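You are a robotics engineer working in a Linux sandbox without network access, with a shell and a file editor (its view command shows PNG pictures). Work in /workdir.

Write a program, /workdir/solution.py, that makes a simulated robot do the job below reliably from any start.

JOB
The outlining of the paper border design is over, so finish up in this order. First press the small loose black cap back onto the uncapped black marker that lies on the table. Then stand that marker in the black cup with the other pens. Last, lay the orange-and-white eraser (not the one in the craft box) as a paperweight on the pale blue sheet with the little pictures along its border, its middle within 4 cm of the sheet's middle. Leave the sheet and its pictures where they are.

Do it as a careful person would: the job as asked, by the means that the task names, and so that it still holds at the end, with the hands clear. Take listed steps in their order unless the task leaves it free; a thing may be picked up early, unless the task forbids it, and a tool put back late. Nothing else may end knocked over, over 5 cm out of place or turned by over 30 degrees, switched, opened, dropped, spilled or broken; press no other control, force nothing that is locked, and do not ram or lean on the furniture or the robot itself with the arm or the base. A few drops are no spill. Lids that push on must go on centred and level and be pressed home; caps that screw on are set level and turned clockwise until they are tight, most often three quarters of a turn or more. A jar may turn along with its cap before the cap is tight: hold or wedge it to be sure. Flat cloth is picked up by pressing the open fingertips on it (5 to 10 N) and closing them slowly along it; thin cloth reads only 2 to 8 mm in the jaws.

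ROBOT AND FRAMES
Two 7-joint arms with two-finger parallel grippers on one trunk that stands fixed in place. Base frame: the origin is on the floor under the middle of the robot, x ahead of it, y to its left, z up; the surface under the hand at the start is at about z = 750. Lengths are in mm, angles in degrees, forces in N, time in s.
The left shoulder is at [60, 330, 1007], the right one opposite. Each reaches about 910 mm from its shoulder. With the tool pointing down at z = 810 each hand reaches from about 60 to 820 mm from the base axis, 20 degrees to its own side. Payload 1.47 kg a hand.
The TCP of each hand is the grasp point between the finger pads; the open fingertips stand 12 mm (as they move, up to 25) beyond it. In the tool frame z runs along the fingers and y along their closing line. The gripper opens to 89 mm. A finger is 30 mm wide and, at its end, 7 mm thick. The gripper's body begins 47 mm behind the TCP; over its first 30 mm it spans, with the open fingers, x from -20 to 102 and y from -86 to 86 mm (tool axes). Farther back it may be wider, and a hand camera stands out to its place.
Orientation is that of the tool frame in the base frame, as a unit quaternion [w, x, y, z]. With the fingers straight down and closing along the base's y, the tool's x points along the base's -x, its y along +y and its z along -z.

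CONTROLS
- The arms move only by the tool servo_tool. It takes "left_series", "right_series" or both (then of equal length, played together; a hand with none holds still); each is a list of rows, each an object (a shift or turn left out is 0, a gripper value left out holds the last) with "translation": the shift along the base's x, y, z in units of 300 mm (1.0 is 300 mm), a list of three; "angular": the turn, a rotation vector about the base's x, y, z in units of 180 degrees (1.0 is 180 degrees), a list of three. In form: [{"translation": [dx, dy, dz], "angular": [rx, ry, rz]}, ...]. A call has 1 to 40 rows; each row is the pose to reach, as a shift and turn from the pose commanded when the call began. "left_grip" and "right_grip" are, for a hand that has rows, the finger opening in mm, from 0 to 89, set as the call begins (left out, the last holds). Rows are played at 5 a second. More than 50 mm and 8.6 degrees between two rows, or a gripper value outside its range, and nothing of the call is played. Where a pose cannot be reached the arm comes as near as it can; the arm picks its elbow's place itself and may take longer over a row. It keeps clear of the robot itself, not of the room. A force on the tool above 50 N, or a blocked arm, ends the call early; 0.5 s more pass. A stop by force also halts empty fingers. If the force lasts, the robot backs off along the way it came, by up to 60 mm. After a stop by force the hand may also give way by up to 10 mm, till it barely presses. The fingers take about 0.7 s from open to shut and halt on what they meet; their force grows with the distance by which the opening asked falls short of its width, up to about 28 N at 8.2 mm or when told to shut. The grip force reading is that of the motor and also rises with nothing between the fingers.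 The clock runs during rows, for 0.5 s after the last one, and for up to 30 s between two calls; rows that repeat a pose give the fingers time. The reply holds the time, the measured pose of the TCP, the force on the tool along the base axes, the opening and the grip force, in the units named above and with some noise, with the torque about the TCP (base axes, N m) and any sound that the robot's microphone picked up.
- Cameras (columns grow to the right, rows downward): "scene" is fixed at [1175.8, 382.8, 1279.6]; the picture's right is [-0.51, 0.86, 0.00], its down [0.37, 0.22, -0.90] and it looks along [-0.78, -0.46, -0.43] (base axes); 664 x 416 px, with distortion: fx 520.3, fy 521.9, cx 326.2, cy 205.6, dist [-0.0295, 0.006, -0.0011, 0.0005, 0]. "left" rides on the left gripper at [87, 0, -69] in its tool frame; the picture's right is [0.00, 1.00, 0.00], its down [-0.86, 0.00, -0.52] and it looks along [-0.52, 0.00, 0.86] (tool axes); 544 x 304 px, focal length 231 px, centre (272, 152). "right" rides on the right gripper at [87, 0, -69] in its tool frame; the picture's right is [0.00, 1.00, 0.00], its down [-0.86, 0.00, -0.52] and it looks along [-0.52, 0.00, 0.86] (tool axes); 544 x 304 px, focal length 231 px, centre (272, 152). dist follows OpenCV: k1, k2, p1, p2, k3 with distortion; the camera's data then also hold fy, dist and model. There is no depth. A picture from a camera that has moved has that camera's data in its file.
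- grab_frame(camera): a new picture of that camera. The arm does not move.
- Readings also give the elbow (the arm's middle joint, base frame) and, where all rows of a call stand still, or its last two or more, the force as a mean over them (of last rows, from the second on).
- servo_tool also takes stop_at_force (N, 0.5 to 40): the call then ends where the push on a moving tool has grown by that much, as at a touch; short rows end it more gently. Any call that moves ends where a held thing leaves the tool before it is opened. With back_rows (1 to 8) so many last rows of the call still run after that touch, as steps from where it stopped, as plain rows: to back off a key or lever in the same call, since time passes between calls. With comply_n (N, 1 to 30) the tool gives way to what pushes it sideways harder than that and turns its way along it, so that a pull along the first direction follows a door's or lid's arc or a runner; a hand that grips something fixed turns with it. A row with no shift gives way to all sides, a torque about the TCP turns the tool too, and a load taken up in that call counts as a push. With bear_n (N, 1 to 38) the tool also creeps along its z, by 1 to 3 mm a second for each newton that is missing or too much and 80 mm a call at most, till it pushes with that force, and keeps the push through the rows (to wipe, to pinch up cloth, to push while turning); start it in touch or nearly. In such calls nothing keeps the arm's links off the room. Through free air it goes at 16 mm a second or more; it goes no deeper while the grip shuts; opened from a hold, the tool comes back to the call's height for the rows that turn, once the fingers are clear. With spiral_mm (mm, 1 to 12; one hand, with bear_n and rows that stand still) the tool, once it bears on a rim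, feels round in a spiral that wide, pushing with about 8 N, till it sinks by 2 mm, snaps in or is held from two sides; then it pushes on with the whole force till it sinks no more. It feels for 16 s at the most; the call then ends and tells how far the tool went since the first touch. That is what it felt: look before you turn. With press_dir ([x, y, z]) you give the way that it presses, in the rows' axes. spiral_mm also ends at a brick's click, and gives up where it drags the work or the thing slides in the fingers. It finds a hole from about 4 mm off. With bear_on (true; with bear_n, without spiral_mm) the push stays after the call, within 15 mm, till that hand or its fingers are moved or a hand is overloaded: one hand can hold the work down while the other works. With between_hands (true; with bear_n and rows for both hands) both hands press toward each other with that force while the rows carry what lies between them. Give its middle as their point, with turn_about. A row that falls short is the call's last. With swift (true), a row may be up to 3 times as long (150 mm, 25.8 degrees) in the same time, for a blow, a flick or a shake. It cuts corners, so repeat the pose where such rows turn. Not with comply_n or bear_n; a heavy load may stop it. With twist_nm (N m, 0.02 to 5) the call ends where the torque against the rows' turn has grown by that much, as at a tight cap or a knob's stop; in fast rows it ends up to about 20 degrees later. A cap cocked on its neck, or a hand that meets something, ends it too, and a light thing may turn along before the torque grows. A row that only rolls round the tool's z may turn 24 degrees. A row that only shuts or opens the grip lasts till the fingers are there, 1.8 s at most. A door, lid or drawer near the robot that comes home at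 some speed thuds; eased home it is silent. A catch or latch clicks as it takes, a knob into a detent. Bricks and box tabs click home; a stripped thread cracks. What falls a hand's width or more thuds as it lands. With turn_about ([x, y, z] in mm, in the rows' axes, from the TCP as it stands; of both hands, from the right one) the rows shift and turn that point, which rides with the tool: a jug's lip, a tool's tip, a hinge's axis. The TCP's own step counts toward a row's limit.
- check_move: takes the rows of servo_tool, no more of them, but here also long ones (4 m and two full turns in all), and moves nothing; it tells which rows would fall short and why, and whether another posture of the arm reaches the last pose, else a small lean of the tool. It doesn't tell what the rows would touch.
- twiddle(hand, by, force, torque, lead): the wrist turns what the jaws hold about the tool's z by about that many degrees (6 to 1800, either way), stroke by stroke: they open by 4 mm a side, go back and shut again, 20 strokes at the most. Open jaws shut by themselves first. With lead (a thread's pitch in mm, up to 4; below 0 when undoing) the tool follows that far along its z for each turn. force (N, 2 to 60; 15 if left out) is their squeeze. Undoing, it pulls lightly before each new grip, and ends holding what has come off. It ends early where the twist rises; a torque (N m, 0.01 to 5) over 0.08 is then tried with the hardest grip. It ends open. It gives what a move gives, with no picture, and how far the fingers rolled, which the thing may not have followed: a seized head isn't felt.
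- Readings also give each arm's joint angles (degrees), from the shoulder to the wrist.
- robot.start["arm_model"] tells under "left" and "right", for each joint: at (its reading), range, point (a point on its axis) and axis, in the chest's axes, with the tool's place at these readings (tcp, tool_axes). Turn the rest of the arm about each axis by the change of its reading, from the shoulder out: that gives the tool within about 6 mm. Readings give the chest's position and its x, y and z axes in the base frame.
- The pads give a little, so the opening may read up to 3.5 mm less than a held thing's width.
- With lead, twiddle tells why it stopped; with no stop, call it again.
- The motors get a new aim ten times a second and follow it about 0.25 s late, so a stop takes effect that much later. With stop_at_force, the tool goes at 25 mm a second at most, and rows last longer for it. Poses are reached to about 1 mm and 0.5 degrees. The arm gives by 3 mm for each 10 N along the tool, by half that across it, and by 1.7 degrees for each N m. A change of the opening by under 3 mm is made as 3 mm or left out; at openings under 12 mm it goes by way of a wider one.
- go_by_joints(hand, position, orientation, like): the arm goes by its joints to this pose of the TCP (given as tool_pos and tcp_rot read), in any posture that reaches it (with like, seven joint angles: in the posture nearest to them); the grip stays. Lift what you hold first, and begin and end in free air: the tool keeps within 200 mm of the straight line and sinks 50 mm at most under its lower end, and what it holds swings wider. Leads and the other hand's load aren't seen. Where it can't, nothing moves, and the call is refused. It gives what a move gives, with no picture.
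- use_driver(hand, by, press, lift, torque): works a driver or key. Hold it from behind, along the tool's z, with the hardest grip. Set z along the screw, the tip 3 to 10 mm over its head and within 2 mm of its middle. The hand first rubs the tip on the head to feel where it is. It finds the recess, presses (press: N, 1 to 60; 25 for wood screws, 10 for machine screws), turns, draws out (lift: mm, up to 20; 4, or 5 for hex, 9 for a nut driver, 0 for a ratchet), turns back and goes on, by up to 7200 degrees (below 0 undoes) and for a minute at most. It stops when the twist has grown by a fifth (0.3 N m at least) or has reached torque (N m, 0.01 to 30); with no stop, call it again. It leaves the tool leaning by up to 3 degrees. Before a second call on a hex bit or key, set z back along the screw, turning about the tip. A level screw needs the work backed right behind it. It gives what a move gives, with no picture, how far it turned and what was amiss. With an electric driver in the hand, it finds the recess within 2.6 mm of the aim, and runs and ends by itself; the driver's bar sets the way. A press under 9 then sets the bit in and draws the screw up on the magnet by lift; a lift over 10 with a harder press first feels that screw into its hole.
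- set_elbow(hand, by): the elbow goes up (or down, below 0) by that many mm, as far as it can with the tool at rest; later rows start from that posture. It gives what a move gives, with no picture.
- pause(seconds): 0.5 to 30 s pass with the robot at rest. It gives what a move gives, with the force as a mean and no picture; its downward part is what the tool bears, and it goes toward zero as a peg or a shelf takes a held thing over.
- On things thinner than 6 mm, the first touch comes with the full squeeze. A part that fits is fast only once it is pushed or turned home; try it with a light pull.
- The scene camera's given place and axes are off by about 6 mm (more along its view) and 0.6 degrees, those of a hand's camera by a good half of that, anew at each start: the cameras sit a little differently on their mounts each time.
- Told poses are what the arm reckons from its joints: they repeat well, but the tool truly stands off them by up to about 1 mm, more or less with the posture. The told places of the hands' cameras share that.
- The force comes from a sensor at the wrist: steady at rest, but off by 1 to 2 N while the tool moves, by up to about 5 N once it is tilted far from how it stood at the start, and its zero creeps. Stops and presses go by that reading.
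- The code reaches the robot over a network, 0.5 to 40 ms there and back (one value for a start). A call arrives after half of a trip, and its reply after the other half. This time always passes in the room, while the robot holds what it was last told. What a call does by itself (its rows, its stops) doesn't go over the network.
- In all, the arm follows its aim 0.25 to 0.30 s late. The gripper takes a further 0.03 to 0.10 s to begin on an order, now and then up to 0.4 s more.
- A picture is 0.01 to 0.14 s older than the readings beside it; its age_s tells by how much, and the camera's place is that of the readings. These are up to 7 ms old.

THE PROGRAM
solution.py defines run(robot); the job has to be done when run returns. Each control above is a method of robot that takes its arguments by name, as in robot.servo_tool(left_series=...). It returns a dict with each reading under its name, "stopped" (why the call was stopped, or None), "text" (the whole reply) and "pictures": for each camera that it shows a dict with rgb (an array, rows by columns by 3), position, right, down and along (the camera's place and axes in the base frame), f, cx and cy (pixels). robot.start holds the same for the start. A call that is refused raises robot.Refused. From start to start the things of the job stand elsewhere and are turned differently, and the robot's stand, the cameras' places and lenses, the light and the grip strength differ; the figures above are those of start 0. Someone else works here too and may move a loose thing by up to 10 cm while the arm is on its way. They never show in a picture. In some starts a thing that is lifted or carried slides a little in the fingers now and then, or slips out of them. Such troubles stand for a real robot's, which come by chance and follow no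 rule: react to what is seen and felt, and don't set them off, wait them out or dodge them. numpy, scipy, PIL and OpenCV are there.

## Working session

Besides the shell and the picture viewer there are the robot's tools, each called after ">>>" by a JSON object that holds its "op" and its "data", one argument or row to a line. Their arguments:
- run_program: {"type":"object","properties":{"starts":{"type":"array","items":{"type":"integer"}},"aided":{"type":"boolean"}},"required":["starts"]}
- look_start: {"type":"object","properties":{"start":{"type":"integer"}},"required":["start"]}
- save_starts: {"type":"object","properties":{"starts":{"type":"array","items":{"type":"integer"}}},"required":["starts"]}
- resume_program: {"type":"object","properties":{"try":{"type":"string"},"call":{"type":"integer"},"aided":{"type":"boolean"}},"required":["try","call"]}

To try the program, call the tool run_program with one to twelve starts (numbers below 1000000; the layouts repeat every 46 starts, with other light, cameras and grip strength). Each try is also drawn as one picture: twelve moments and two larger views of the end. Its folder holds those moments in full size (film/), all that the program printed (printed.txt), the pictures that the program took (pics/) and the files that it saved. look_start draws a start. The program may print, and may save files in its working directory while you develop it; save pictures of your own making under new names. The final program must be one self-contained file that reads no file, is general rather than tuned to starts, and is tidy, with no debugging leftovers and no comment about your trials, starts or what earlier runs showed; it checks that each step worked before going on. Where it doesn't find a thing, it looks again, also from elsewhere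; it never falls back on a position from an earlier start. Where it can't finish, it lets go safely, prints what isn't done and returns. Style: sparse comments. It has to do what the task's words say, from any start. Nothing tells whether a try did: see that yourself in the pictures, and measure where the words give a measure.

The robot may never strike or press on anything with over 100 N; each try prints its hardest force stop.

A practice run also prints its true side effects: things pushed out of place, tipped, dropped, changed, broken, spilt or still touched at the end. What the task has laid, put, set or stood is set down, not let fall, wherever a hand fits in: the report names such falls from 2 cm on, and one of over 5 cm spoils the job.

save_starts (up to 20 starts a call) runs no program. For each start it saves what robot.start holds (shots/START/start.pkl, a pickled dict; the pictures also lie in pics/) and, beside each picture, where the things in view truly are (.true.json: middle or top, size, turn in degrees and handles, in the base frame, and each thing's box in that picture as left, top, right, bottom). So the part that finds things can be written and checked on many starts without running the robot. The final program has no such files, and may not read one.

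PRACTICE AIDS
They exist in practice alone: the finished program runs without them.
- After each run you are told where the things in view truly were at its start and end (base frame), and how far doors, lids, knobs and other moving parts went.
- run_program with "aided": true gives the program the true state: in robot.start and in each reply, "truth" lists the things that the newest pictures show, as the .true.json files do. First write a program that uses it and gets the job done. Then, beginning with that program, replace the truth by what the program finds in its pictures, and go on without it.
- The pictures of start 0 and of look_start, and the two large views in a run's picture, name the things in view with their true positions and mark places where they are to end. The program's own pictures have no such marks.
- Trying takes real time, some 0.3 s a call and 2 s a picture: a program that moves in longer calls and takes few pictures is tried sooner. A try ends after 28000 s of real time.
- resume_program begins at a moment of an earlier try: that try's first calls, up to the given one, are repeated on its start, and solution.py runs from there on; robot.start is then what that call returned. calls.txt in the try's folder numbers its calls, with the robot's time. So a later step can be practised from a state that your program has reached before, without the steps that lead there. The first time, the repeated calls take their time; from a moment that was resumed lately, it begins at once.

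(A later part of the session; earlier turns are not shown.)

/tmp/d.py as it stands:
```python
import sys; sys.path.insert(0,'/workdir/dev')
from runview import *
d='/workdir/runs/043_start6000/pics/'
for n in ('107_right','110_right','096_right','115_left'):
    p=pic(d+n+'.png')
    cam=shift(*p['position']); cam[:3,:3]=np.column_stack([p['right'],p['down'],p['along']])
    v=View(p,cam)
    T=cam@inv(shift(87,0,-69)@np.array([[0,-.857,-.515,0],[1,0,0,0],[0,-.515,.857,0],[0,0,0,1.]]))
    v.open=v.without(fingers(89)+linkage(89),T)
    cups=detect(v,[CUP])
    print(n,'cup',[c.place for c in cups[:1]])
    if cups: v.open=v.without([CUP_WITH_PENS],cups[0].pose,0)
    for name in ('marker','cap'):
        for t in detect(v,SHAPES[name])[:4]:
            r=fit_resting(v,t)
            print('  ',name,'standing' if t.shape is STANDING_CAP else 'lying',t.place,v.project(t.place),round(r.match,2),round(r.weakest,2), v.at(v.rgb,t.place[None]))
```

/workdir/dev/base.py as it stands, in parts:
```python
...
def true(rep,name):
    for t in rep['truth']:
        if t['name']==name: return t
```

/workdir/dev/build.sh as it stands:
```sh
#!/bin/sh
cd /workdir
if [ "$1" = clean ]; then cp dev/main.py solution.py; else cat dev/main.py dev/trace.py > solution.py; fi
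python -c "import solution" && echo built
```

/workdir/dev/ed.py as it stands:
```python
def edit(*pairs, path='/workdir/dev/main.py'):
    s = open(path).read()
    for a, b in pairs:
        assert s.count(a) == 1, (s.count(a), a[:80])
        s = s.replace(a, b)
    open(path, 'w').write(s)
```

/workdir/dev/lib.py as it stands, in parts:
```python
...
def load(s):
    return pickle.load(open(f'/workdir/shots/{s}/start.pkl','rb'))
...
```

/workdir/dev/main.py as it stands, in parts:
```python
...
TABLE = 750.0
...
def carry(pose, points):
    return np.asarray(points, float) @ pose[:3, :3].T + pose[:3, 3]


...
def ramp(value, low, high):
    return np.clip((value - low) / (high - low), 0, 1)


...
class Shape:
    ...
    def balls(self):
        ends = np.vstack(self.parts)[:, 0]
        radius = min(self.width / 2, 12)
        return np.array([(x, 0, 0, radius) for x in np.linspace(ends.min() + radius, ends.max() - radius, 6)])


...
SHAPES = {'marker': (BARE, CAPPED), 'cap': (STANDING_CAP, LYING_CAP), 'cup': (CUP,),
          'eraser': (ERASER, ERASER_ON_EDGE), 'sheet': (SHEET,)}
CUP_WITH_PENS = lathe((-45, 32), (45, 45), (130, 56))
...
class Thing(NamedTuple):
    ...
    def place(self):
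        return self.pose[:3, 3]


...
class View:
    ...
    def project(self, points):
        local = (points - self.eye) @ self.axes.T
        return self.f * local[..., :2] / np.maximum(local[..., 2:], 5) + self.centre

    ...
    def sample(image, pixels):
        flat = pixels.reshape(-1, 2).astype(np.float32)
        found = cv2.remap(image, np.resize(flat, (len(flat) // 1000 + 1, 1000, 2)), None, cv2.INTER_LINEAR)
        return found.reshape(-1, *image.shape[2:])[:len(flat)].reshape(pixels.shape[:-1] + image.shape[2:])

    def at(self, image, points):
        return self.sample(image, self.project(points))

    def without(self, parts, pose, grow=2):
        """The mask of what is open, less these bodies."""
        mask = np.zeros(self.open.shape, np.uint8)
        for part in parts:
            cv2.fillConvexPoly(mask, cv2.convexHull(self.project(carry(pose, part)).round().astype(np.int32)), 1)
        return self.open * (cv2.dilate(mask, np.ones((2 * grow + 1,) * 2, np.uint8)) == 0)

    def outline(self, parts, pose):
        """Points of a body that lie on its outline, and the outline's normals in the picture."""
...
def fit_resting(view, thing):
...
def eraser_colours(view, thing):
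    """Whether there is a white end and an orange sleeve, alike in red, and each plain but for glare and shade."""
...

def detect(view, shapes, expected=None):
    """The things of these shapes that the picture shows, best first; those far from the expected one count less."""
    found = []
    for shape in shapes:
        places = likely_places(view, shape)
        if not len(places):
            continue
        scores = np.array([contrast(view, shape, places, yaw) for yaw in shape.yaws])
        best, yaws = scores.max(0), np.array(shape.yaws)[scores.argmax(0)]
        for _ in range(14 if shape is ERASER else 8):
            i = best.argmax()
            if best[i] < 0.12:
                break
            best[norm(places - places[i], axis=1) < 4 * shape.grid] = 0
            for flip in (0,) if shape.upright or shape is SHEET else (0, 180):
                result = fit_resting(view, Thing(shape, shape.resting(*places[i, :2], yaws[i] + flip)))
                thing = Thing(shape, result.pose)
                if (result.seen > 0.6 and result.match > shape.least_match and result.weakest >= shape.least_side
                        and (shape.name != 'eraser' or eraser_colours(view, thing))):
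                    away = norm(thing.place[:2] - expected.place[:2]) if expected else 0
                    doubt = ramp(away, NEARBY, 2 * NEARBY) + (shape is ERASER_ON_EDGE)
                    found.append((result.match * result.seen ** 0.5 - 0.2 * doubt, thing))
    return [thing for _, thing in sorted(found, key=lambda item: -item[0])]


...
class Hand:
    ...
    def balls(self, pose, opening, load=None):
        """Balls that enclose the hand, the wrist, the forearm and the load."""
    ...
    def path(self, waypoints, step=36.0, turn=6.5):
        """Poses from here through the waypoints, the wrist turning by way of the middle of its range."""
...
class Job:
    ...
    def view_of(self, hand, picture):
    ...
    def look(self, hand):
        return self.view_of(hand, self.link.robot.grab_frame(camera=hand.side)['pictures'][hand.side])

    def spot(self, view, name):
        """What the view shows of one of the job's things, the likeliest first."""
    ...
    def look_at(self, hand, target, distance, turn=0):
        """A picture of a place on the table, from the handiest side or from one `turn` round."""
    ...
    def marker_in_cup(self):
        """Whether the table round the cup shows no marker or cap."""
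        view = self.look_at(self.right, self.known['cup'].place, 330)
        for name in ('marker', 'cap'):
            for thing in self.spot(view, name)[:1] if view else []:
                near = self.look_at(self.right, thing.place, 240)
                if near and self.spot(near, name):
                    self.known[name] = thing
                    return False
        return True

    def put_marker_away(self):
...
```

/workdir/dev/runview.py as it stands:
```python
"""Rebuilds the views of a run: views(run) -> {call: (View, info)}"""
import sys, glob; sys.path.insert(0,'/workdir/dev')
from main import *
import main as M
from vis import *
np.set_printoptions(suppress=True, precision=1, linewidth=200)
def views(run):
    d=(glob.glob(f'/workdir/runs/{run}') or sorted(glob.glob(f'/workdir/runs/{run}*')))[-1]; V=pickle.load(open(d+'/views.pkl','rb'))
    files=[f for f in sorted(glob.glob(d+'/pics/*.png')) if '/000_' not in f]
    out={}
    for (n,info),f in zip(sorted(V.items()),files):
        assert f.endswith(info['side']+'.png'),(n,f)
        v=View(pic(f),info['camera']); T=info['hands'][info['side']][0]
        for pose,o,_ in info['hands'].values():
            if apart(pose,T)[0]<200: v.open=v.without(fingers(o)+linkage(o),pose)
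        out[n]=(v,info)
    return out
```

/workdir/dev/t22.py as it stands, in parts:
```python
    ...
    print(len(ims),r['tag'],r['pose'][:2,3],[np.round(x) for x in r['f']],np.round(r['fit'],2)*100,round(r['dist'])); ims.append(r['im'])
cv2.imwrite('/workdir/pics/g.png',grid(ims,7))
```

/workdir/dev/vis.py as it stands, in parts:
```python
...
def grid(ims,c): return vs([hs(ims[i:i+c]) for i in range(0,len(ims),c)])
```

```bash
cd /workdir && ls runs | wc -l; ls runs/*/views.pkl | wc -l; cat dev/trace.py | head -80; ls dev; ls shots/3 shots/3/pics; python3 - <<'E'
import json
d=json.load(open('/workdir/shots/3/pics/000_left.true.json'))
print(str(d)[:1500])
E
```

```text
96
69


# ---- development trace
import functools as _ft, time as _time, traceback as _tb
np.set_printoptions(suppress=True, precision=1, linewidth=200)
_J = {}
def _fmt(a):
    if isinstance(a, Hand): return a.side
    if isinstance(a, Thing): return f'<{[k for k,v in globals().items() if v is a.shape][0]} {a.place} y{bearing(a.pose[:3,0]):.0f}>'
    if isinstance(a, Grasp): return f'<G c{a.cost:.1f} {_fmt(a.pose)} w{a.width}>'
    if isinstance(a, np.ndarray) and a.shape == (4, 4):
        l, h = lean_and_heading(a); return f'[{a[:3,3]} h{h:.0f} l{norm(l):.0f}]'
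    if isinstance(a, np.ndarray) and a.size > 6: return f'array{a.shape}'
    if isinstance(a, Fit): return f'Fit({a.pose[:3,3]} {a.seen:.2f} {a.match:.2f} {a.weakest:.2f})'
    if isinstance(a, (list, tuple)): return '(' + ' '.join(_fmt(x) for x in a[:2]) + (f' +{len(a)-2})' if len(a) > 2 else ')')
    if isinstance(a, View): return f'view{getattr(a,"n","")}'
    if callable(a): return 'fn'
    return f'{a:.1f}' if isinstance(a, float) else str(a)
def _log(*a):
    with open('trace.txt', 'a') as f: print(f'{_J.get("n",0):3d}', *a, file=f)
def _wrap(owner, name, before=False):
    fn = getattr(owner, name) if owner else globals()[name]
    @_ft.wraps(fn)
    def w(*a, **k):
        args = ' '.join(_fmt(x) for x in (a[1:] if owner is Job else a))
        if before: _log('>', name, args)
        try: r = fn(*a, **k)
        except (Setback, Stuck) as e:
            if not getattr(e, 'told', 0): _log('!!', name, e); e.told = 1
            raise
        if not before: _log(' ', name, args, '=', _fmt(r))
        return r
    setattr(owner, name, w) if owner else globals().__setitem__(name, w)
for _n in 'locate take put_down meet line_up put_cap_on press_home hand_over stand_in_cup marker_in_cup park measure_marker'.split(): _wrap(Job, _n, True)
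for _n in 'spot travel'.split(): _wrap(Job, _n)
_wrap(Hand, 'feel'); _wrap(None, 'free_spot')
_fh = fit_held
def fit_held(views, thing, pivot, least=0.6):
    p = _fh(views, thing, pivot, least)
    r = fit(views, thing.shape.parts, thing.pose if p is None else p, np.array([5, .6, 3, 0, 5, .7]), pivot=pivot)
    d = inv(thing.pose) @ r.pose
    _log('  fit_held', _fmt(views), _fmt(thing), 'ok' if p is not None else 'NONE', 'd', carry(d, pivot * X) - pivot * X, turn_of(d), f'{r.seen:.2f} {r.match:.2f}')
    return p
_nudge = Hand.nudge
def _n2(self, offset):
    _nudge(self, offset); R = self.pose[:3, :3]
    _log('  nudge', self.side, R.T @ offset, 'F', R.T @ self.force, self.link.readings.get('heard', ''))
Hand.nudge = _n2
class _Robot:
    def __init__(s, r): s.r, s.start, s.Refused, s.log = r, r.start, r.Refused, []
    def __getattr__(s, name):
        def call(**k):
            _J['n'] = _J.get('n', 0) + 1
            try: r = getattr(s.r, name)(**k)
            except s.r.Refused as e: _log('  REFUSED', name, e); raise
            if name == 'check_move' and 'every row' not in r['text']: _log('  check:', r['text'][:260].replace('\n', ' '))
            if name == 'servo_tool' and (r['stopped'] or r.get('heard')) and 'stop_at_force' not in k: _log('  stopped:', r['stopped'], r.get('heard'))
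            if name in ('servo_tool', 'set_elbow', 'go_by_joints'):
                for h in ('left', 'right'):
                    q = np.array(r[h + '_joint angles'])
                    if np.abs(q - _J.get(h, 0)).max() > 8: _J[h] = q; _log('      q', h, np.round(q).astype(int), name if name != 'servo_tool' else '')
            return r
        return call
_look = Job.look
def _look2(self, hand):
    v = _look(self, hand); v.n = _J['n']
    _J.setdefault('views', {})[v.n] = dict(side=hand.side, camera=hand.pose @ hand.mount, known={k: (t.shape.name, t.pose) for k, t in self.known.items()},
        hands={h.side: (h.pose, h.opening, h.load and ([k for k, x in globals().items() if x is h.load.shape][0], h.load.pose)) for h in self.link.hands})
    return v
Job.look = _look2
_run = run
def run(robot):
    import pickle
    t = _time.process_time()
    try: _run(_Robot(robot))
    except Exception: _log(_tb.format_exc()); raise
    finally:
        pickle.dump(_J.get('views'), open('views.pkl', 'wb')); print('cpu', round(_time.process_time() - t), 'calls', _J.get('n'))
base.py
build.sh
capview.py
core.py
core2.py
e1.py
e2.py
e3.py
ed.py
f1.py
f2.py
f3.py
f4.py
f5.py
f6.py
f7.py
grid.py
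kin.py
lib.py
main.py
main_before_posts.py
main_shove.py
mock.out
mock.py
mock0.out
mont.py
probe.py
res.py
runview.py
starts.py
summ.py
t1.py
t10.py
t11.py
t12.pkl
t12.py
t13.py
t17.py
t18.py
t19.py
t2.py
t20.py
t21.py
t21_runs.pkl
t21_shots.pkl
t22.py
t3.py
t4.py
t5.py
t6.py
t7.pkl
t7.py
t8.py
t9.py
tr.sh
trace.py
vis.py
zoom.py
shots/3:
pics
start.pkl

shots/3/pics:
000_left.json
000_left.png
000_left.true.json
000_right.json
000_right.png
000_right.true.json
000_scene.json
000_scene.png
000_scene.true.json
{'time_s': 0.0, 'things': [{'name': 'permanent marker', 'centre': [387.0, 230.0, 756.0], 'size': [11.0, 11.0, 134.0], 'yaw': 90.0, 'tilt': 90, 'foot_top_z': [750.0, 761.0], 'box': [270, 14, 278, 104]}, {'name': 'pen cup', 'centre': [595.0, 62.0, 796.0], 'size': [84.0, 82.0, 92.0], 'yaw': -63.0, 'tilt': 0, 'foot_top_z': [750.0, 842.0], 'box': [150, 158, 206, 218]}, {'name': 'eraser', 'centre': [318.0, -55.0, 756.0], 'size': [62.0, 22.0, 12.0], 'yaw': -137.0, 'tilt': 0, 'foot_top_z': [750.0, 762.0], 'box': [45, 0, 98, 35]}, {'name': 'border sheet', 'centre': [787.0, -106.0, 750.0], 'corners': [[670.0, 26.0, 750.0], [688.0, -252.0, 750.0], [904.0, -238.0, 750.0], [886.0, 41.0, 750.0]], 'top_z': 750.0, 'own_corners': [[904.0, -238.0, 750.0], [886.0, 41.0, 750.0], [670.0, 26.0, 750.0], [688.0, -252.0, 750.0]], 'lies_open': 1.0, 'box': [59, 199, 200, 262]}, {'name': 'felt pen cap', 'centre': [610.0, 99.0, 886.0], 'size': [11.0, 11.0, 34.0], 'yaw': 167.0, 'tilt': 8, 'foot_top_z': [869.0, 904.0], 'box': [186, 217, 196, 239]}, {'name': 'whiteboard marker cap', 'centre': [588.0, 79.0, 871.0], 'size': [18.0, 18.0, 36.0], 'yaw': -124.0, 'tilt': 0, 'foot_top_z': [853.0, 889.0], 'box': [171, 199, 187, 223]}, {'name': 'paint marker cap', 'centre': [577.0, 65.0, 864.0], 'size': [17.0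, 17.0, 36.0], 'yaw': -28.0, 'tilt': 0, 'foot_top_z': [846.0, 882.0], 'box': [164, 191, 179, 212]}, {'name': 'felt pen cap', 'centre': [627.0, 89.0, 894.0], 'size': [11.0, 11.0, 34.0], 'yaw': 116.0, 'tilt': 8, 'f
```

```bash
cd /workdir && cat > dev/t23.py <<'E'
import sys; sys.path.insert(0,'/workdir/dev')
from runview import *
import os
from multiprocessing import Pool
def job(run):
    out=[]
    try: V=views(run)
    except Exception as e: return out
    for n,(v,info) in V.items():
        if any(h[2] for h in info['hands'].values()) and v.eye[2]-TABLE<330 and info['hands'][info['side']][2]: continue
        if 'cup' in info['known']: v.open=v.without([CUP_WITH_PENS],info['known']['cup'][1],0)
        for pose,o,load in info['hands'].values():
            if load:
                sh=getattr(M,load[0]); v.open=v.without(sh.parts,pose@load[1],5)
        for name in ('marker','cap'):
            got=[]
            for t in detect(v,SHAPES[name]):
                if any(norm(t.place-g)<12 for g in got): continue
                got.append(t.place)
                pts=carry(t.pose,t.shape.balls()[:,:3])
                col=v.at(v.rgb,pts); op=v.at(v.open,pts)
                r=fit_resting(v,t)
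                k=info['known'].get(name)
                away=norm(k[1][:2,3]-t.place[:2]) if k else -1
                u,w=v.project(t.place).astype(int); R=45 if name=='marker' else 24
                im=np.pad(v.rgb,((R+300,R+300),(R+300,R+300),(0,0)))[w+300:w+300+2*R,u+300:u+300+2*R].astype(np.uint8)
                out.append(dict(run=run,n=n,name=name,rank=len(got),col=col,op=op,match=r.match,away=away,dist=norm(v.eye-t.place),im=cv2.resize(im,(96,96)) if im.size else np.zeros((96,96,3),np.uint8),place=t.place,up=t.shape.upright))
    return out
if __name__=='__main__':
    runs=[os.path.basename(os.path.dirname(p)) for p in sorted(glob.glob('/workdir/runs/*/views.pkl'))][-44:]
    with Pool(2) as p: R=sum(p.map(job,runs,1),[])
    pickle.dump(R,open('/workdir/dev/t23.pkl','wb')); print(len(R))
E
time OMP_NUM_THREADS=1 timeout 560 python3 dev/t23.py
```

```text
846
real	5m6.749s
user	9m56.112s
sys	0m1.693s
```

```bash
cd /workdir && cat > /tmp/d2.py <<'E'
import sys; sys.path.insert(0,'/workdir/dev')
from runview import *
R=pickle.load(open('/workdir/dev/t23.pkl','rb'))
ims=[]
for name in ('cap','marker'):
    rs=[r for r in R if r['name']==name]
    for r in rs:
        c=r['col'][r['op']>.5] if (r['op']>.5).any() else r['col']
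        r['v']=np.median(c.max(1)); r['ch']=np.median(np.ptp(c,axis=1))
    v=np.array([r['v'] for r in rs]); ch=np.array([r['ch'] for r in rs])
    print(name,len(rs),np.percentile(v,[5,50,90,95,98,100]),np.percentile(ch,[5,50,90,95,98,100]))
    for key in ('v','ch'):
      for r in sorted(rs,key=lambda r:-r[key])[:24]:
        im=r['im'][:,:,::-1].copy()
        cv2.putText(im,f"{r['v']:.0f} c{r['ch']:.0f}",(1,10),0,.38,(255,255,0),1); cv2.putText(im,f"m{r['match']:.2f} a{r['away']:.0f}",(1,92),0,.35,(255,255,0),1)
        ims.append(im)
cv2.imwrite('/workdir/pics/g.png',grid(ims,12))
E
python3 /tmp/d2.py
```

```text
cap 310 [ 43.7  76.1 217.8 230.3 237.4 251.8] [  5.4  32.4  83.6 118.3 129.5 140.3]
marker 536 [ 37.3  72.9 159.6 183.  211.3 248.7] [ 3.1 12.4 23.1 27.3 33.5 55.1]
```

View /workdir/pics/g.png

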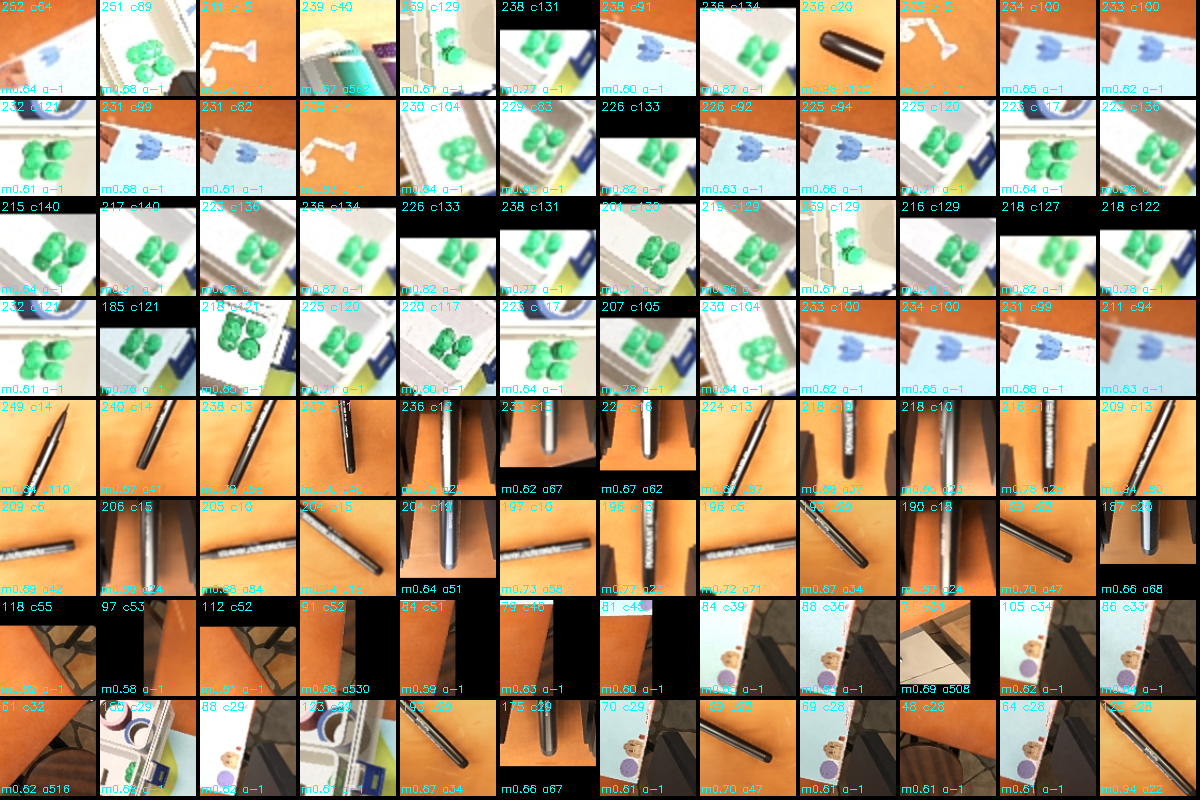

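```bash
cd /workdir && sed -i "s/place=t.place,up=t.shape.upright/place=t.place,pose=t.pose,shape=[k for k,x in vars(M).items() if x is t.shape][0],weakest=r.weakest,seen=r.seen,up=t.shape.upright/" dev/t23.py && time OMP_NUM_THREADS=1 timeout 570 python3 dev/t23.py
```

```text
846
real	5m38.169s
user	10m52.699s
sys	0m1.839s
```

```bash
cd /workdir && cat > /tmp/d3.py <<'E'
import sys; sys.path.insert(0,'/workdir/dev')
from runview import *
R=pickle.load(open('/workdir/dev/t23.pkl','rb'))
cache={}
for r in R:
    if r['run'] not in cache: cache={r['run']:views(r['run'])}
    v,info=cache[r['run']][r['n']]
    keep=v.open
    if 'cup' in info['known']: v.open=v.without([CUP_WITH_PENS],info['known']['cup'][1],0)
    sh=getattr(M,r['shape'])
    pts,nor=v.outline(sh.parts,r['pose']); px=v.project(carry(r['pose'],pts))
    w=v.f*5.5/norm(v.eye-r['place'])
    shown=v.sample(v.open,px+nor)>.9
    ins=v.sample(v.value,px-nor*0.5*w)[shown]; out=v.sample(v.value,px+nor*(1.5+0.3*w))[shown]
    r['ins']=ins; r['out']=out; r['nor']=nor[shown]
    r['ratio']=np.percentile(ins,30)/np.median(out)
    r['share']=np.mean(ins<0.75*out)
    v.open=keep
pickle.dump(R,open('/workdir/dev/t23b.pkl','wb'))
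E
time python3 /tmp/d3.py; cat > /tmp/d4.py <<'E'
import sys; sys.path.insert(0,'/workdir/dev')
from runview import *
R=pickle.load(open('/workdir/dev/t23b.pkl','rb'))
ims=[]
for name,n in (('cap',96),):
    rs=[r for r in R if r['name']==name]
    for r in sorted(rs,key=lambda r:-r['ratio'])[:n]:
        im=r['im'][:,:,::-1].copy()
        cv2.putText(im,f"{r['ratio']:.2f} s{r['share']:.2f}",(1,10),0,.38,(255,0,0),1); cv2.putText(im,f"m{r['match']:.2f} w{r['weakest']:.2f}",(1,92),0,.35,(255,0,0),1)
        ims.append(im)
cv2.imwrite('/workdir/pics/g.png',grid(ims,12))
E
python3 /tmp/d4.py
```

```text
real	0m23.748s
user	0m22.938s
sys	0m0.768s
```

View /workdir/pics/g.png

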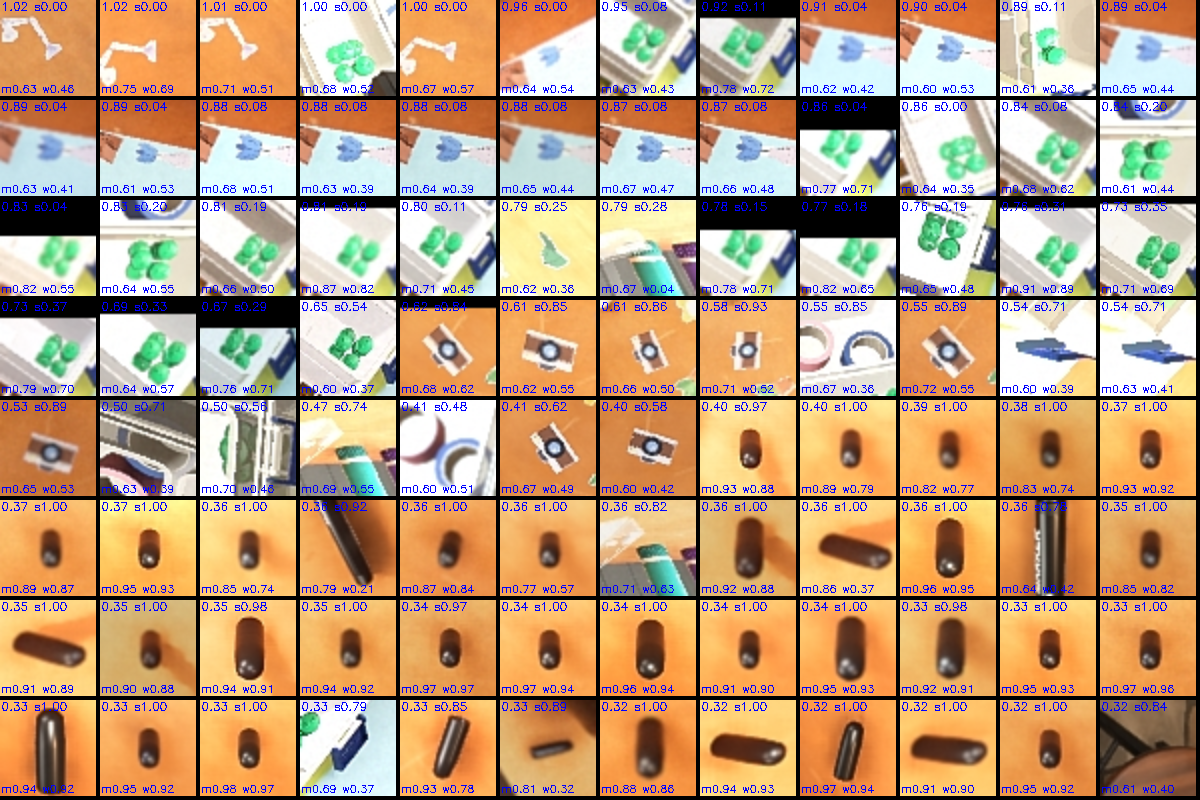

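```bash
cd /workdir && cat > /tmp/d4.py <<'E'
import sys; sys.path.insert(0,'/workdir/dev')
from runview import *
R=pickle.load(open('/workdir/dev/t23b.pkl','rb'))
ims=[]
def add(rs):
    for r in rs:
        im=r['im'][:,:,::-1].copy()
        cv2.putText(im,f"{r['ratio']:.2f} s{r['share']:.2f}",(1,10),0,.38,(255,255,0),1); cv2.putText(im,f"m{r['match']:.2f} w{r['weakest']:.2f}",(1,92),0,.35,(255,255,0),1)
        ims.append(im)
add(sorted([r for r in R if r['name']=='cap' and r['ratio']<0.5],key=lambda r:r['share'])[:36])
add(sorted([r for r in R if r['name']=='marker'],key=lambda r:r['share'])[:84])
cv2.imwrite('/workdir/pics/g.png',grid(ims,12))
E
python3 /tmp/d4.py
```

```text
(no output)
```

View /workdir/pics/g.png

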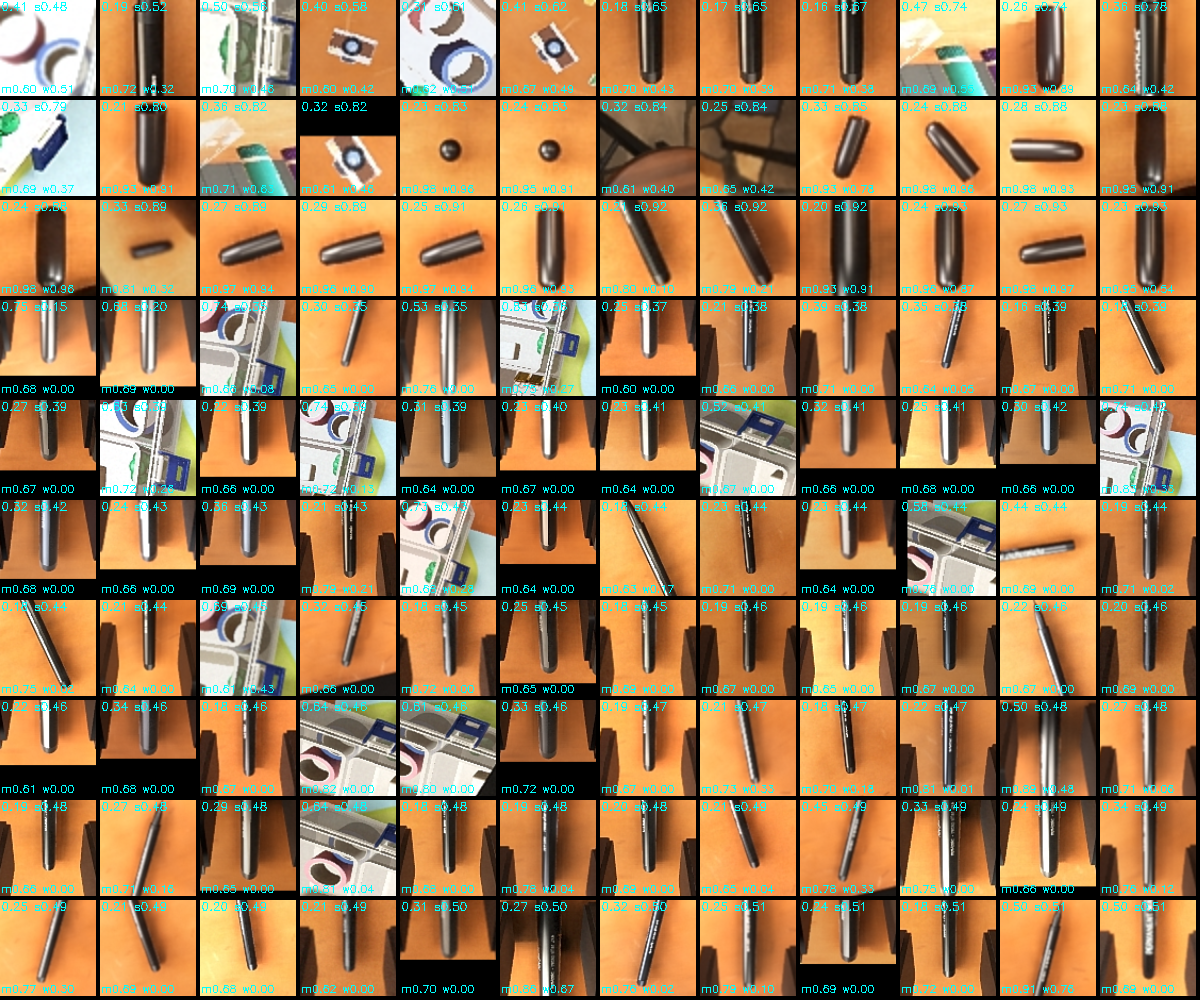

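```bash
cd /workdir && cat > /tmp/d4.py <<'E'
import sys; sys.path.insert(0,'/workdir/dev')
from runview import *
R=pickle.load(open('/workdir/dev/t23b.pkl','rb'))
ims=[]
for r in R:
    r['dark']=np.percentile(r['ins'],20)/np.median(r['out']); r['ground']=np.percentile(r['out'],25)
def add(rs):
    for r in rs:
        im=r['im'][:,:,::-1].copy()
        cv2.putText(im,f"{r['dark']:.2f} g{r['ground']:.0f}",(1,10),0,.38,(255,255,0),1); cv2.putText(im,f"m{r['match']:.2f} w{r['weakest']:.2f}",(1,92),0,.35,(255,255,0),1)
        ims.append(im)
rs=[r for r in R if r['name']=='marker' and r['rank']==1]
print(len(rs))
add(sorted(rs,key=lambda r:-r['dark'])[:36])
add(sorted(rs,key=lambda r:r['ground'])[:36])
rs=[r for r in R if r['name']=='cap' and r['rank']==1]
add(sorted(rs,key=lambda r:r['ground'])[:12])
add(sorted([r for r in rs if r['dark']<0.5],key=lambda r:r['match'])[:36])
cv2.imwrite('/workdir/pics/g.png',grid(ims,12))
E
python3 /tmp/d4.py
```

```text
200
```

View /workdir/pics/g.png

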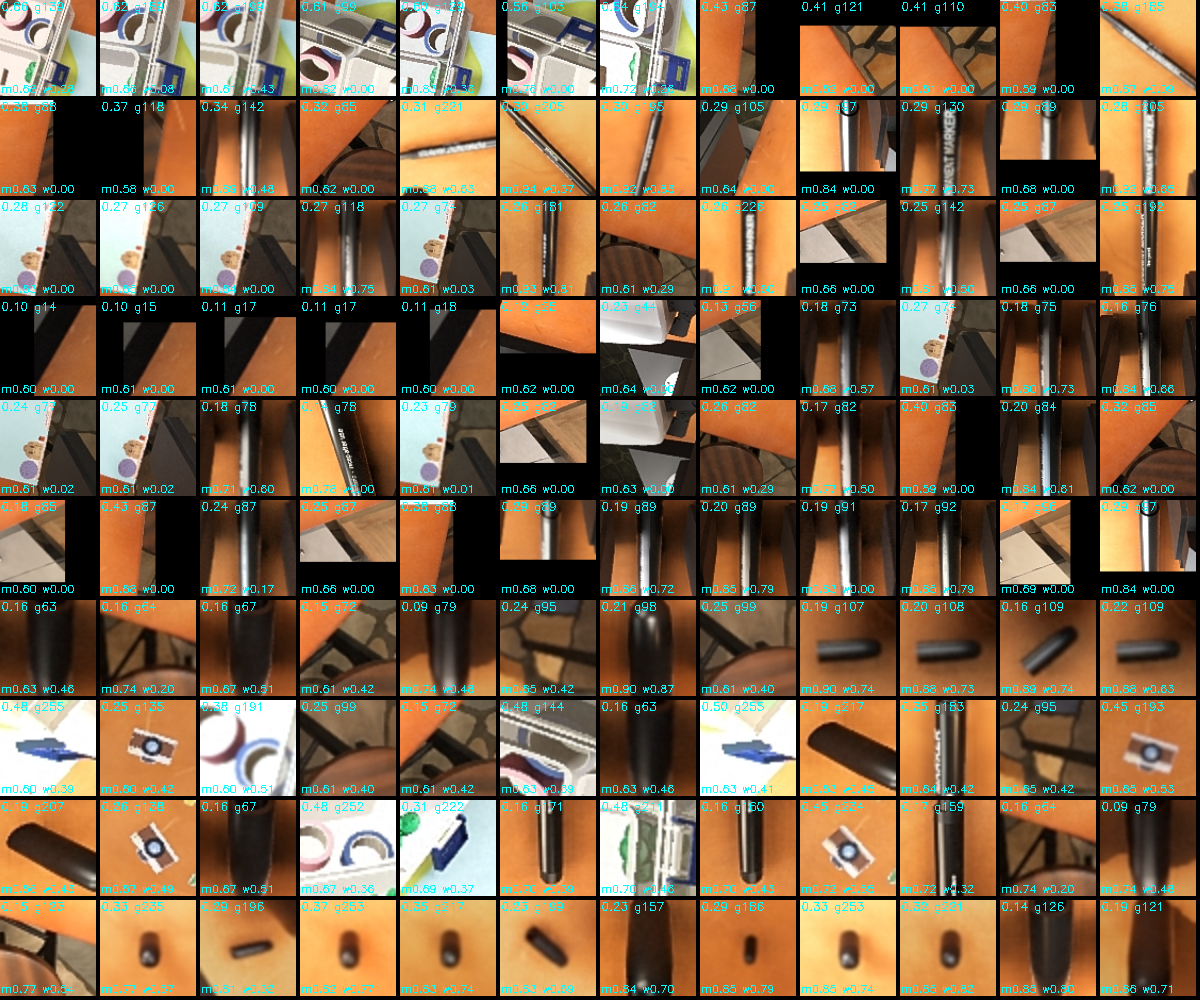

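```bash
cd /workdir && cat > /tmp/d4.py <<'E'
import sys; sys.path.insert(0,'/workdir/dev')
from runview import *
R=pickle.load(open('/workdir/dev/t23b.pkl','rb'))
ims=[]
for r in R:
    r['dark']=np.percentile(r['ins'],20)/np.median(r['out']); r['ground']=np.percentile(r['out'],25)
def add(rs):
    for r in rs:
        im=r['im'][:,:,::-1].copy()
        cv2.putText(im,f"{r['dark']:.2f} d{r['dist']:.0f}",(1,10),0,.38,(255,255,0),1); cv2.putText(im,f"m{r['match']:.2f} s{r['seen']:.2f}",(1,92),0,.35,(255,255,0),1)
        ims.append(im)
rs=[r for r in R if r['name']=='marker' and r['rank']==1 and r['dist']>135 and r['dark']<0.5 and r['match']>0.655]
print(len(rs))
add(sorted(rs,key=lambda r:r['match'])[:36])
rs=[r for r in R if r['name']=='cap' and r['rank']==1 and r['dist']>135 and r['dark']<0.45 and r['match']>0.655]
print(len(rs))
add(sorted(rs,key=lambda r:r['match'])[:36])
cv2.imwrite('/workdir/pics/g.png',grid(ims,12))
E
python3 /tmp/d4.py
cat > dev/t24.py <<'E'
import sys; sys.path.insert(0,'/workdir/dev')
from runview import *
from multiprocessing import Pool
class Rb:
    def __init__(s,st): s.start=st
def job(n):
    st=pickle.load(open(f'/workdir/shots/{n}/start.pkl','rb')); J=Job(Rb(st)); out=[]
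    for h in J.link.hands:
        v=J.view_of(h,st['pictures'][h.side])
        if 'cup' not in J.known:
            c=J.spot(v,'cup')
            if c: J.known['cup']=c[0]
        tr=json.load(open(f'/workdir/shots/{n}/pics/000_{h.side}.true.json'))['things']
        for name in ('marker','cap'):
            T=[np.array(t['centre']) for t in tr if (t['name']=='permanent marker' if name=='marker' else ('cap' in t['name'] and t['centre'][2]<780))]
            f=J.spot(v,name)
            if f:
                t=f[0]; r=fit_resting(v,t); sh=t.shape
                pts,nor=v.outline(sh.parts,t.pose); px=v.project(carry(t.pose,pts)); w=v.f*5.5/norm(v.eye-t.place)
                shown=v.sample(v.open,px+nor)>.9
                ins=v.sample(v.value,px-nor*0.5*w)[shown]; o=v.sample(v.value,px+nor*(1.5+0.3*w))[shown]
                out.append((n,h.side,name,min([norm(x-t.place) for x in T],default=999)<20,r.match,np.percentile(ins,20)/np.median(o)))
            elif T: out.append((n,h.side,name,None,0,0))
    return out
if __name__=='__main__':
    with Pool(2) as p: R=sum(p.map(job,range(60),1),[])
    for name in ('marker','cap'):
        rs=[r for r in R if r[2]==name]
        print(name,'missed',sum(r[3] is None for r in rs),'true',sum(r[3]==True for r in rs))
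        print(' lowest true match',[(r[0],r[1][0],round(r[4],2)) for r in sorted([r for r in rs if r[3]],key=lambda r:r[4])[:10]])
        print(' lightest true',[(r[0],r[1][0],round(float(r[5]),2)) for r in sorted([r for r in rs if r[3]],key=lambda r:-r[5])[:10]])
        print(' false',[(r[0],r[1][0],round(r[4],2),round(float(r[5]),2)) for r in rs if r[3]==False])
E
OMP_NUM_THREADS=1 python3 dev/t24.py | sed 's/np.float64//g'
```

```text
123
190
marker missed 5 true 115
 lowest true match [(28, 'l', (0.64)), (10, 'l', (0.67)), (28, 'r', (0.68)), (58, 'r', (0.7)), (34, 'r', (0.71)), (30, 'r', (0.72)), (31, 'r', (0.73)), (52, 'r', (0.73)), (54, 'r', (0.77)), (53, 'r', (0.77))]
 lightest true [(43, 'l', 0.5), (20, 'l', 0.48), (38, 'l', 0.48), (42, 'l', 0.48), (50, 'l', 0.47), (9, 'l', 0.45), (5, 'l', 0.45), (41, 'l', 0.44), (55, 'l', 0.42), (16, 'l', 0.42)]
 false []
cap missed 0 true 73
 lowest true match [(58, 'r', (0.72)), (10, 'l', (0.72)), (38, 'r', (0.73)), (19, 'r', (0.74)), (46, 'r', (0.75)), (59, 'l', (0.78)), (53, 'r', (0.8)), (42, 'r', (0.81)), (47, 'l', (0.81)), (38, 'l', (0.83))]
 lightest true [(38, 'r', 0.5), (43, 'l', 0.48), (42, 'r', 0.46), (50, 'l', 0.45), (8, 'r', 0.45), (10, 'l', 0.45), (46, 'r', 0.45), (59, 'l', 0.44), (38, 'l', 0.44), (19, 'r', 0.44)]
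 false [(5, 'l', (0.92), 0.42), (5, 'r', (0.72), 0.45), (6, 'r', (0.71), 0.4), (7, 'l', (0.9), 0.37), (7, 'r', (0.87), 0.34), (9, 'l', (0.92), 0.45), (9, 'r', (0.93), 0.34), (12, 'l', (0.95), 0.36), (12, 'r', (0.96), 0.26), (13, 'l', (0.93), 0.31), (13, 'r', (0.87), 0.4), (14, 'l', (0.91), 0.39), (14, 'r', (0.94), 0.3), (15, 'l', (0.94), 0.35), (15, 'r', (0.94), 0.25), (16, 'l', (0.92), 0.36), (16, 'r', (0.93), 0.35), (23, 'l', (0.99), 0.29), (23, 'r', (0.97), 0.22), (26, 'l', (0.96), 0.35), (26, 'r', (0.95), 0.31), (28, 'l', (0.93), 0.33), (28, 'r', (0.72), 0.45), (30, 'l', (0.82), 0.44), (30, 'r', (0.82), 0.39), (31, 'l', (0.98), 0.21), (31, 'r', (0.91), 0.31), (32, 'l', (0.76), 0.62), (32, 'r', (0.82), 0.46), (33, 'l', (0.99), 0.3), (33, 'r', (0.89), 0.29), (34, 'l', (0.99), 0.27), (34, 'r', (0.86), 0.35), (40, 'l', (0.91), 0.32), (40, 'r', (0.81), 0.39), (41, 'l', (0.87), 0.33), (41, 'r', (0.8), 0.33), (44, 'l', (0.97), 0.25), (44, 'r', (0.79), 0.44), (45, 'l', (0.8), 0.48), (45, 'r', (0.88), 0.32), (51, 'l', (0.94), 0.31), (51, 'r', (0.99), 0.24), (54, 'l', (0.95), 0.3), (54, 'r', (0.95), 0.32), (56, 'l', (0.96), 0.29), (56, 'r', (0.95), 0.27)]
```

View /workdir/pics/g.png

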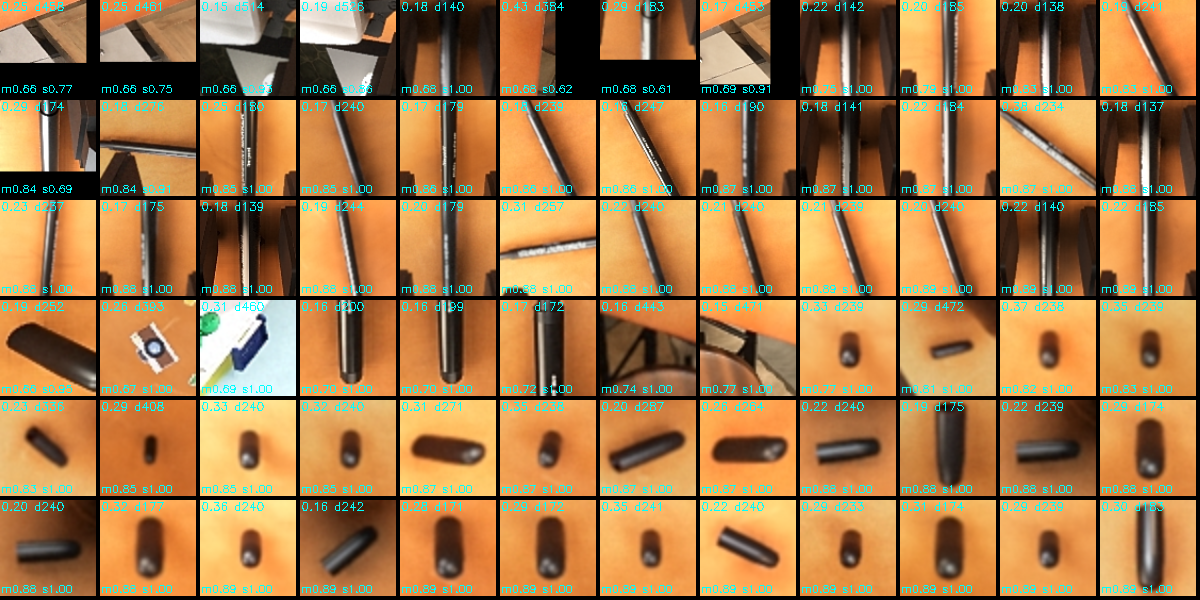

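```bash
cd /workdir && cp dev/main.py dev/main_before_black.py && python3 - <<'E'
import sys; sys.path.insert(0,'/workdir/dev')
from ed import edit
edit(('''def detect(view, shapes, expected=None):''','''def brightness(view, thing):
    """How bright a thing is just inside its outline, as a share of what lies just outside."""
    points, normals = view.outline(thing.shape.parts, thing.pose)
    pixels = view.project(carry(thing.pose, points))
    shown = view.sample(view.open, pixels + normals) > 0.9
    radius = view.f * thing.shape.width / 2 / norm(view.eye - thing.place)
    inside, outside = (view.sample(view.value, pixels + d * normals)[shown] for d in (-radius / 2, 1.5 + radius / 3))
    return np.percentile(inside, 20) / max(np.median(outside), 1)


def convincing(view, shape, result):
    """Whether a fitted outline really is that thing; more is asked of a black one seen from close by."""
    thing = Thing(shape, result.pose)
    if result.seen <= 0.6 or result.match <= shape.least_match or result.weakest < shape.least_side:
        return False
    if shape.name in ('marker', 'cap'):
        near = ramp(norm(view.eye - thing.place), 420, 300)
        return result.match > shape.least_match + 0.12 * near and brightness(view, thing) < 0.65 - 0.15 * near
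    return shape.name != 'eraser' or eraser_colours(view, thing)


def detect(view, shapes, expected=None):'''),
('''                thing = Thing(shape, result.pose)
                if (result.seen > 0.6 and result.match > shape.least_match and result.weakest >= shape.least_side
                        and (shape.name != 'eraser' or eraser_colours(view, thing))):
''','''                if convincing(view, shape, result):
                    thing = Thing(shape, result.pose)
'''),
('''        """Whether the table round the cup shows no marker or cap."""
        view = self.look_at(self.right, self.known['cup'].place, 330)
        for name in ('marker', 'cap'):
            for thing in self.spot(view, name)[:1] if view else []:
                near = self.look_at(self.right, thing.place, 240)
                if near and self.spot(near, name):
                    self.known[name] = thing
                    return False
        return True
''','''        """Whether the table round the cup shows no marker; a sighting has to stand a closer look."""
        view = self.look_at(self.right, self.known['cup'].place, 330)
        for lead in self.spot(view, 'marker')[:1] if view else []:
            near = self.look_at(self.right, lead.place, 240)
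            for thing in self.spot(near, 'marker')[:1] if near else []:
                if norm(thing.place - lead.place) < 60:
                    self.known['marker'] = thing
                    return False
        return True
'''))
E
awk 'length>120' dev/main.py; python3 /tmp/d.py; OMP_NUM_THREADS=1 python3 dev/t24.py | sed 's/np.float64//g' | cut -c1-260; (OMP_NUM_THREADS=1 timeout 400 python3 dev/mock.py "range(0,46,6)" "[2]" 0.0005 0.1 | tail -15 | cut -c1-200)
```

```text
107_right cup [array([621.5,  19.5, 795. ])]
110_right cup []
096_right cup [array([622.5,  19. , 795. ])]
115_left cup []
marker missed 5 true 115
 lowest true match [(28, 'l', (0.64)), (10, 'l', (0.67)), (28, 'r', (0.68)), (58, 'r', (0.7)), (34, 'r', (0.71)), (30, 'r', (0.72)), (31, 'r', (0.73)), (52, 'r', (0.73)), (54, 'r', (0.77)), (53, 'r', (0.77))]
 lightest true [(43, 'l', 0.5), (20, 'l', 0.48), (38, 'l', 0.48), (42, 'l', 0.48), (50, 'l', 0.47), (9, 'l', 0.45), (5, 'l', 0.45), (41, 'l', 0.44), (55, 'l', 0.42), (16, 'l', 0.42)]
 false []
cap missed 0 true 73
 lowest true match [(58, 'r', (0.72)), (10, 'l', (0.72)), (38, 'r', (0.73)), (19, 'r', (0.74)), (46, 'r', (0.75)), (59, 'l', (0.78)), (53, 'r', (0.8)), (42, 'r', (0.81)), (47, 'l', (0.81)), (38, 'l', (0.83))]
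 lightest true [(38, 'r', 0.5), (43, 'l', 0.48), (42, 'r', 0.46), (50, 'l', 0.45), (8, 'r', 0.45), (10, 'l', 0.45), (46, 'r', 0.45), (59, 'l', 0.44), (38, 'l', 0.44), (19, 'r', 0.44)]
 false [(5, 'l', (0.92), 0.42), (5, 'r', (0.72), 0.45), (6, 'r', (0.71), 0.4), (7, 'l', (0.9), 0.37), (7, 'r', (0.87), 0.34), (9, 'l', (0.92), 0.45), (9, 'r', (0.93), 0.34), (12, 'l', (0.95), 0.36), (12, 'r', (0.96), 0.26), (13, 'l', (0.93), 0.31), (13, 'r', (
42/242 ok off7 calls177 cpu15 carry2600 cup1 hands15 q338 q573 q7154 dev10 resets11 1x marker slipped out of fingers.; 1x marker had to be moved to a better place first.
8 of 8 {'q3': 71, 'q5': 87, 'q7': 161, 'dev': 32, 'short': 0, 'noroute': 0} [('cap slipped out of fingers.', 4), ('cap had to be moved to a better place first.', 2), ('eraser slipped out of fingers.',
```

```bash
cd /workdir && sh dev/build.sh clean && python3 - <<'E'
import json
for n in (5,7,9,12):
    tr=json.load(open(f'/workdir/shots/{n}/pics/000_left.true.json'))['things']
    print(n,[(t['name'],t['centre']) for t in tr if t['centre'][2]<790 and ('cap' in t['name'] or 'marker' in t['name'])])
print([(n,n%46) for n in (11012,12026,13040,14008,15022,16036,17050,18018,19032,20046,21060,22028)])
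E
```

```text
built
5 [('permanent marker', [387.0, 230.0, 756.0])]
7 [('permanent marker', [437.0, 180.0, 756.0])]
9 [('permanent marker', [387.0, 230.0, 756.0])]
12 [('permanent marker', [387.0, 280.0, 756.0])]
[(11012, 18), (12026, 20), (13040, 22), (14008, 24), (15022, 26), (16036, 28), (17050, 30), (18018, 32), (19032, 34), (20046, 36), (21060, 38), (22028, 40)]
```

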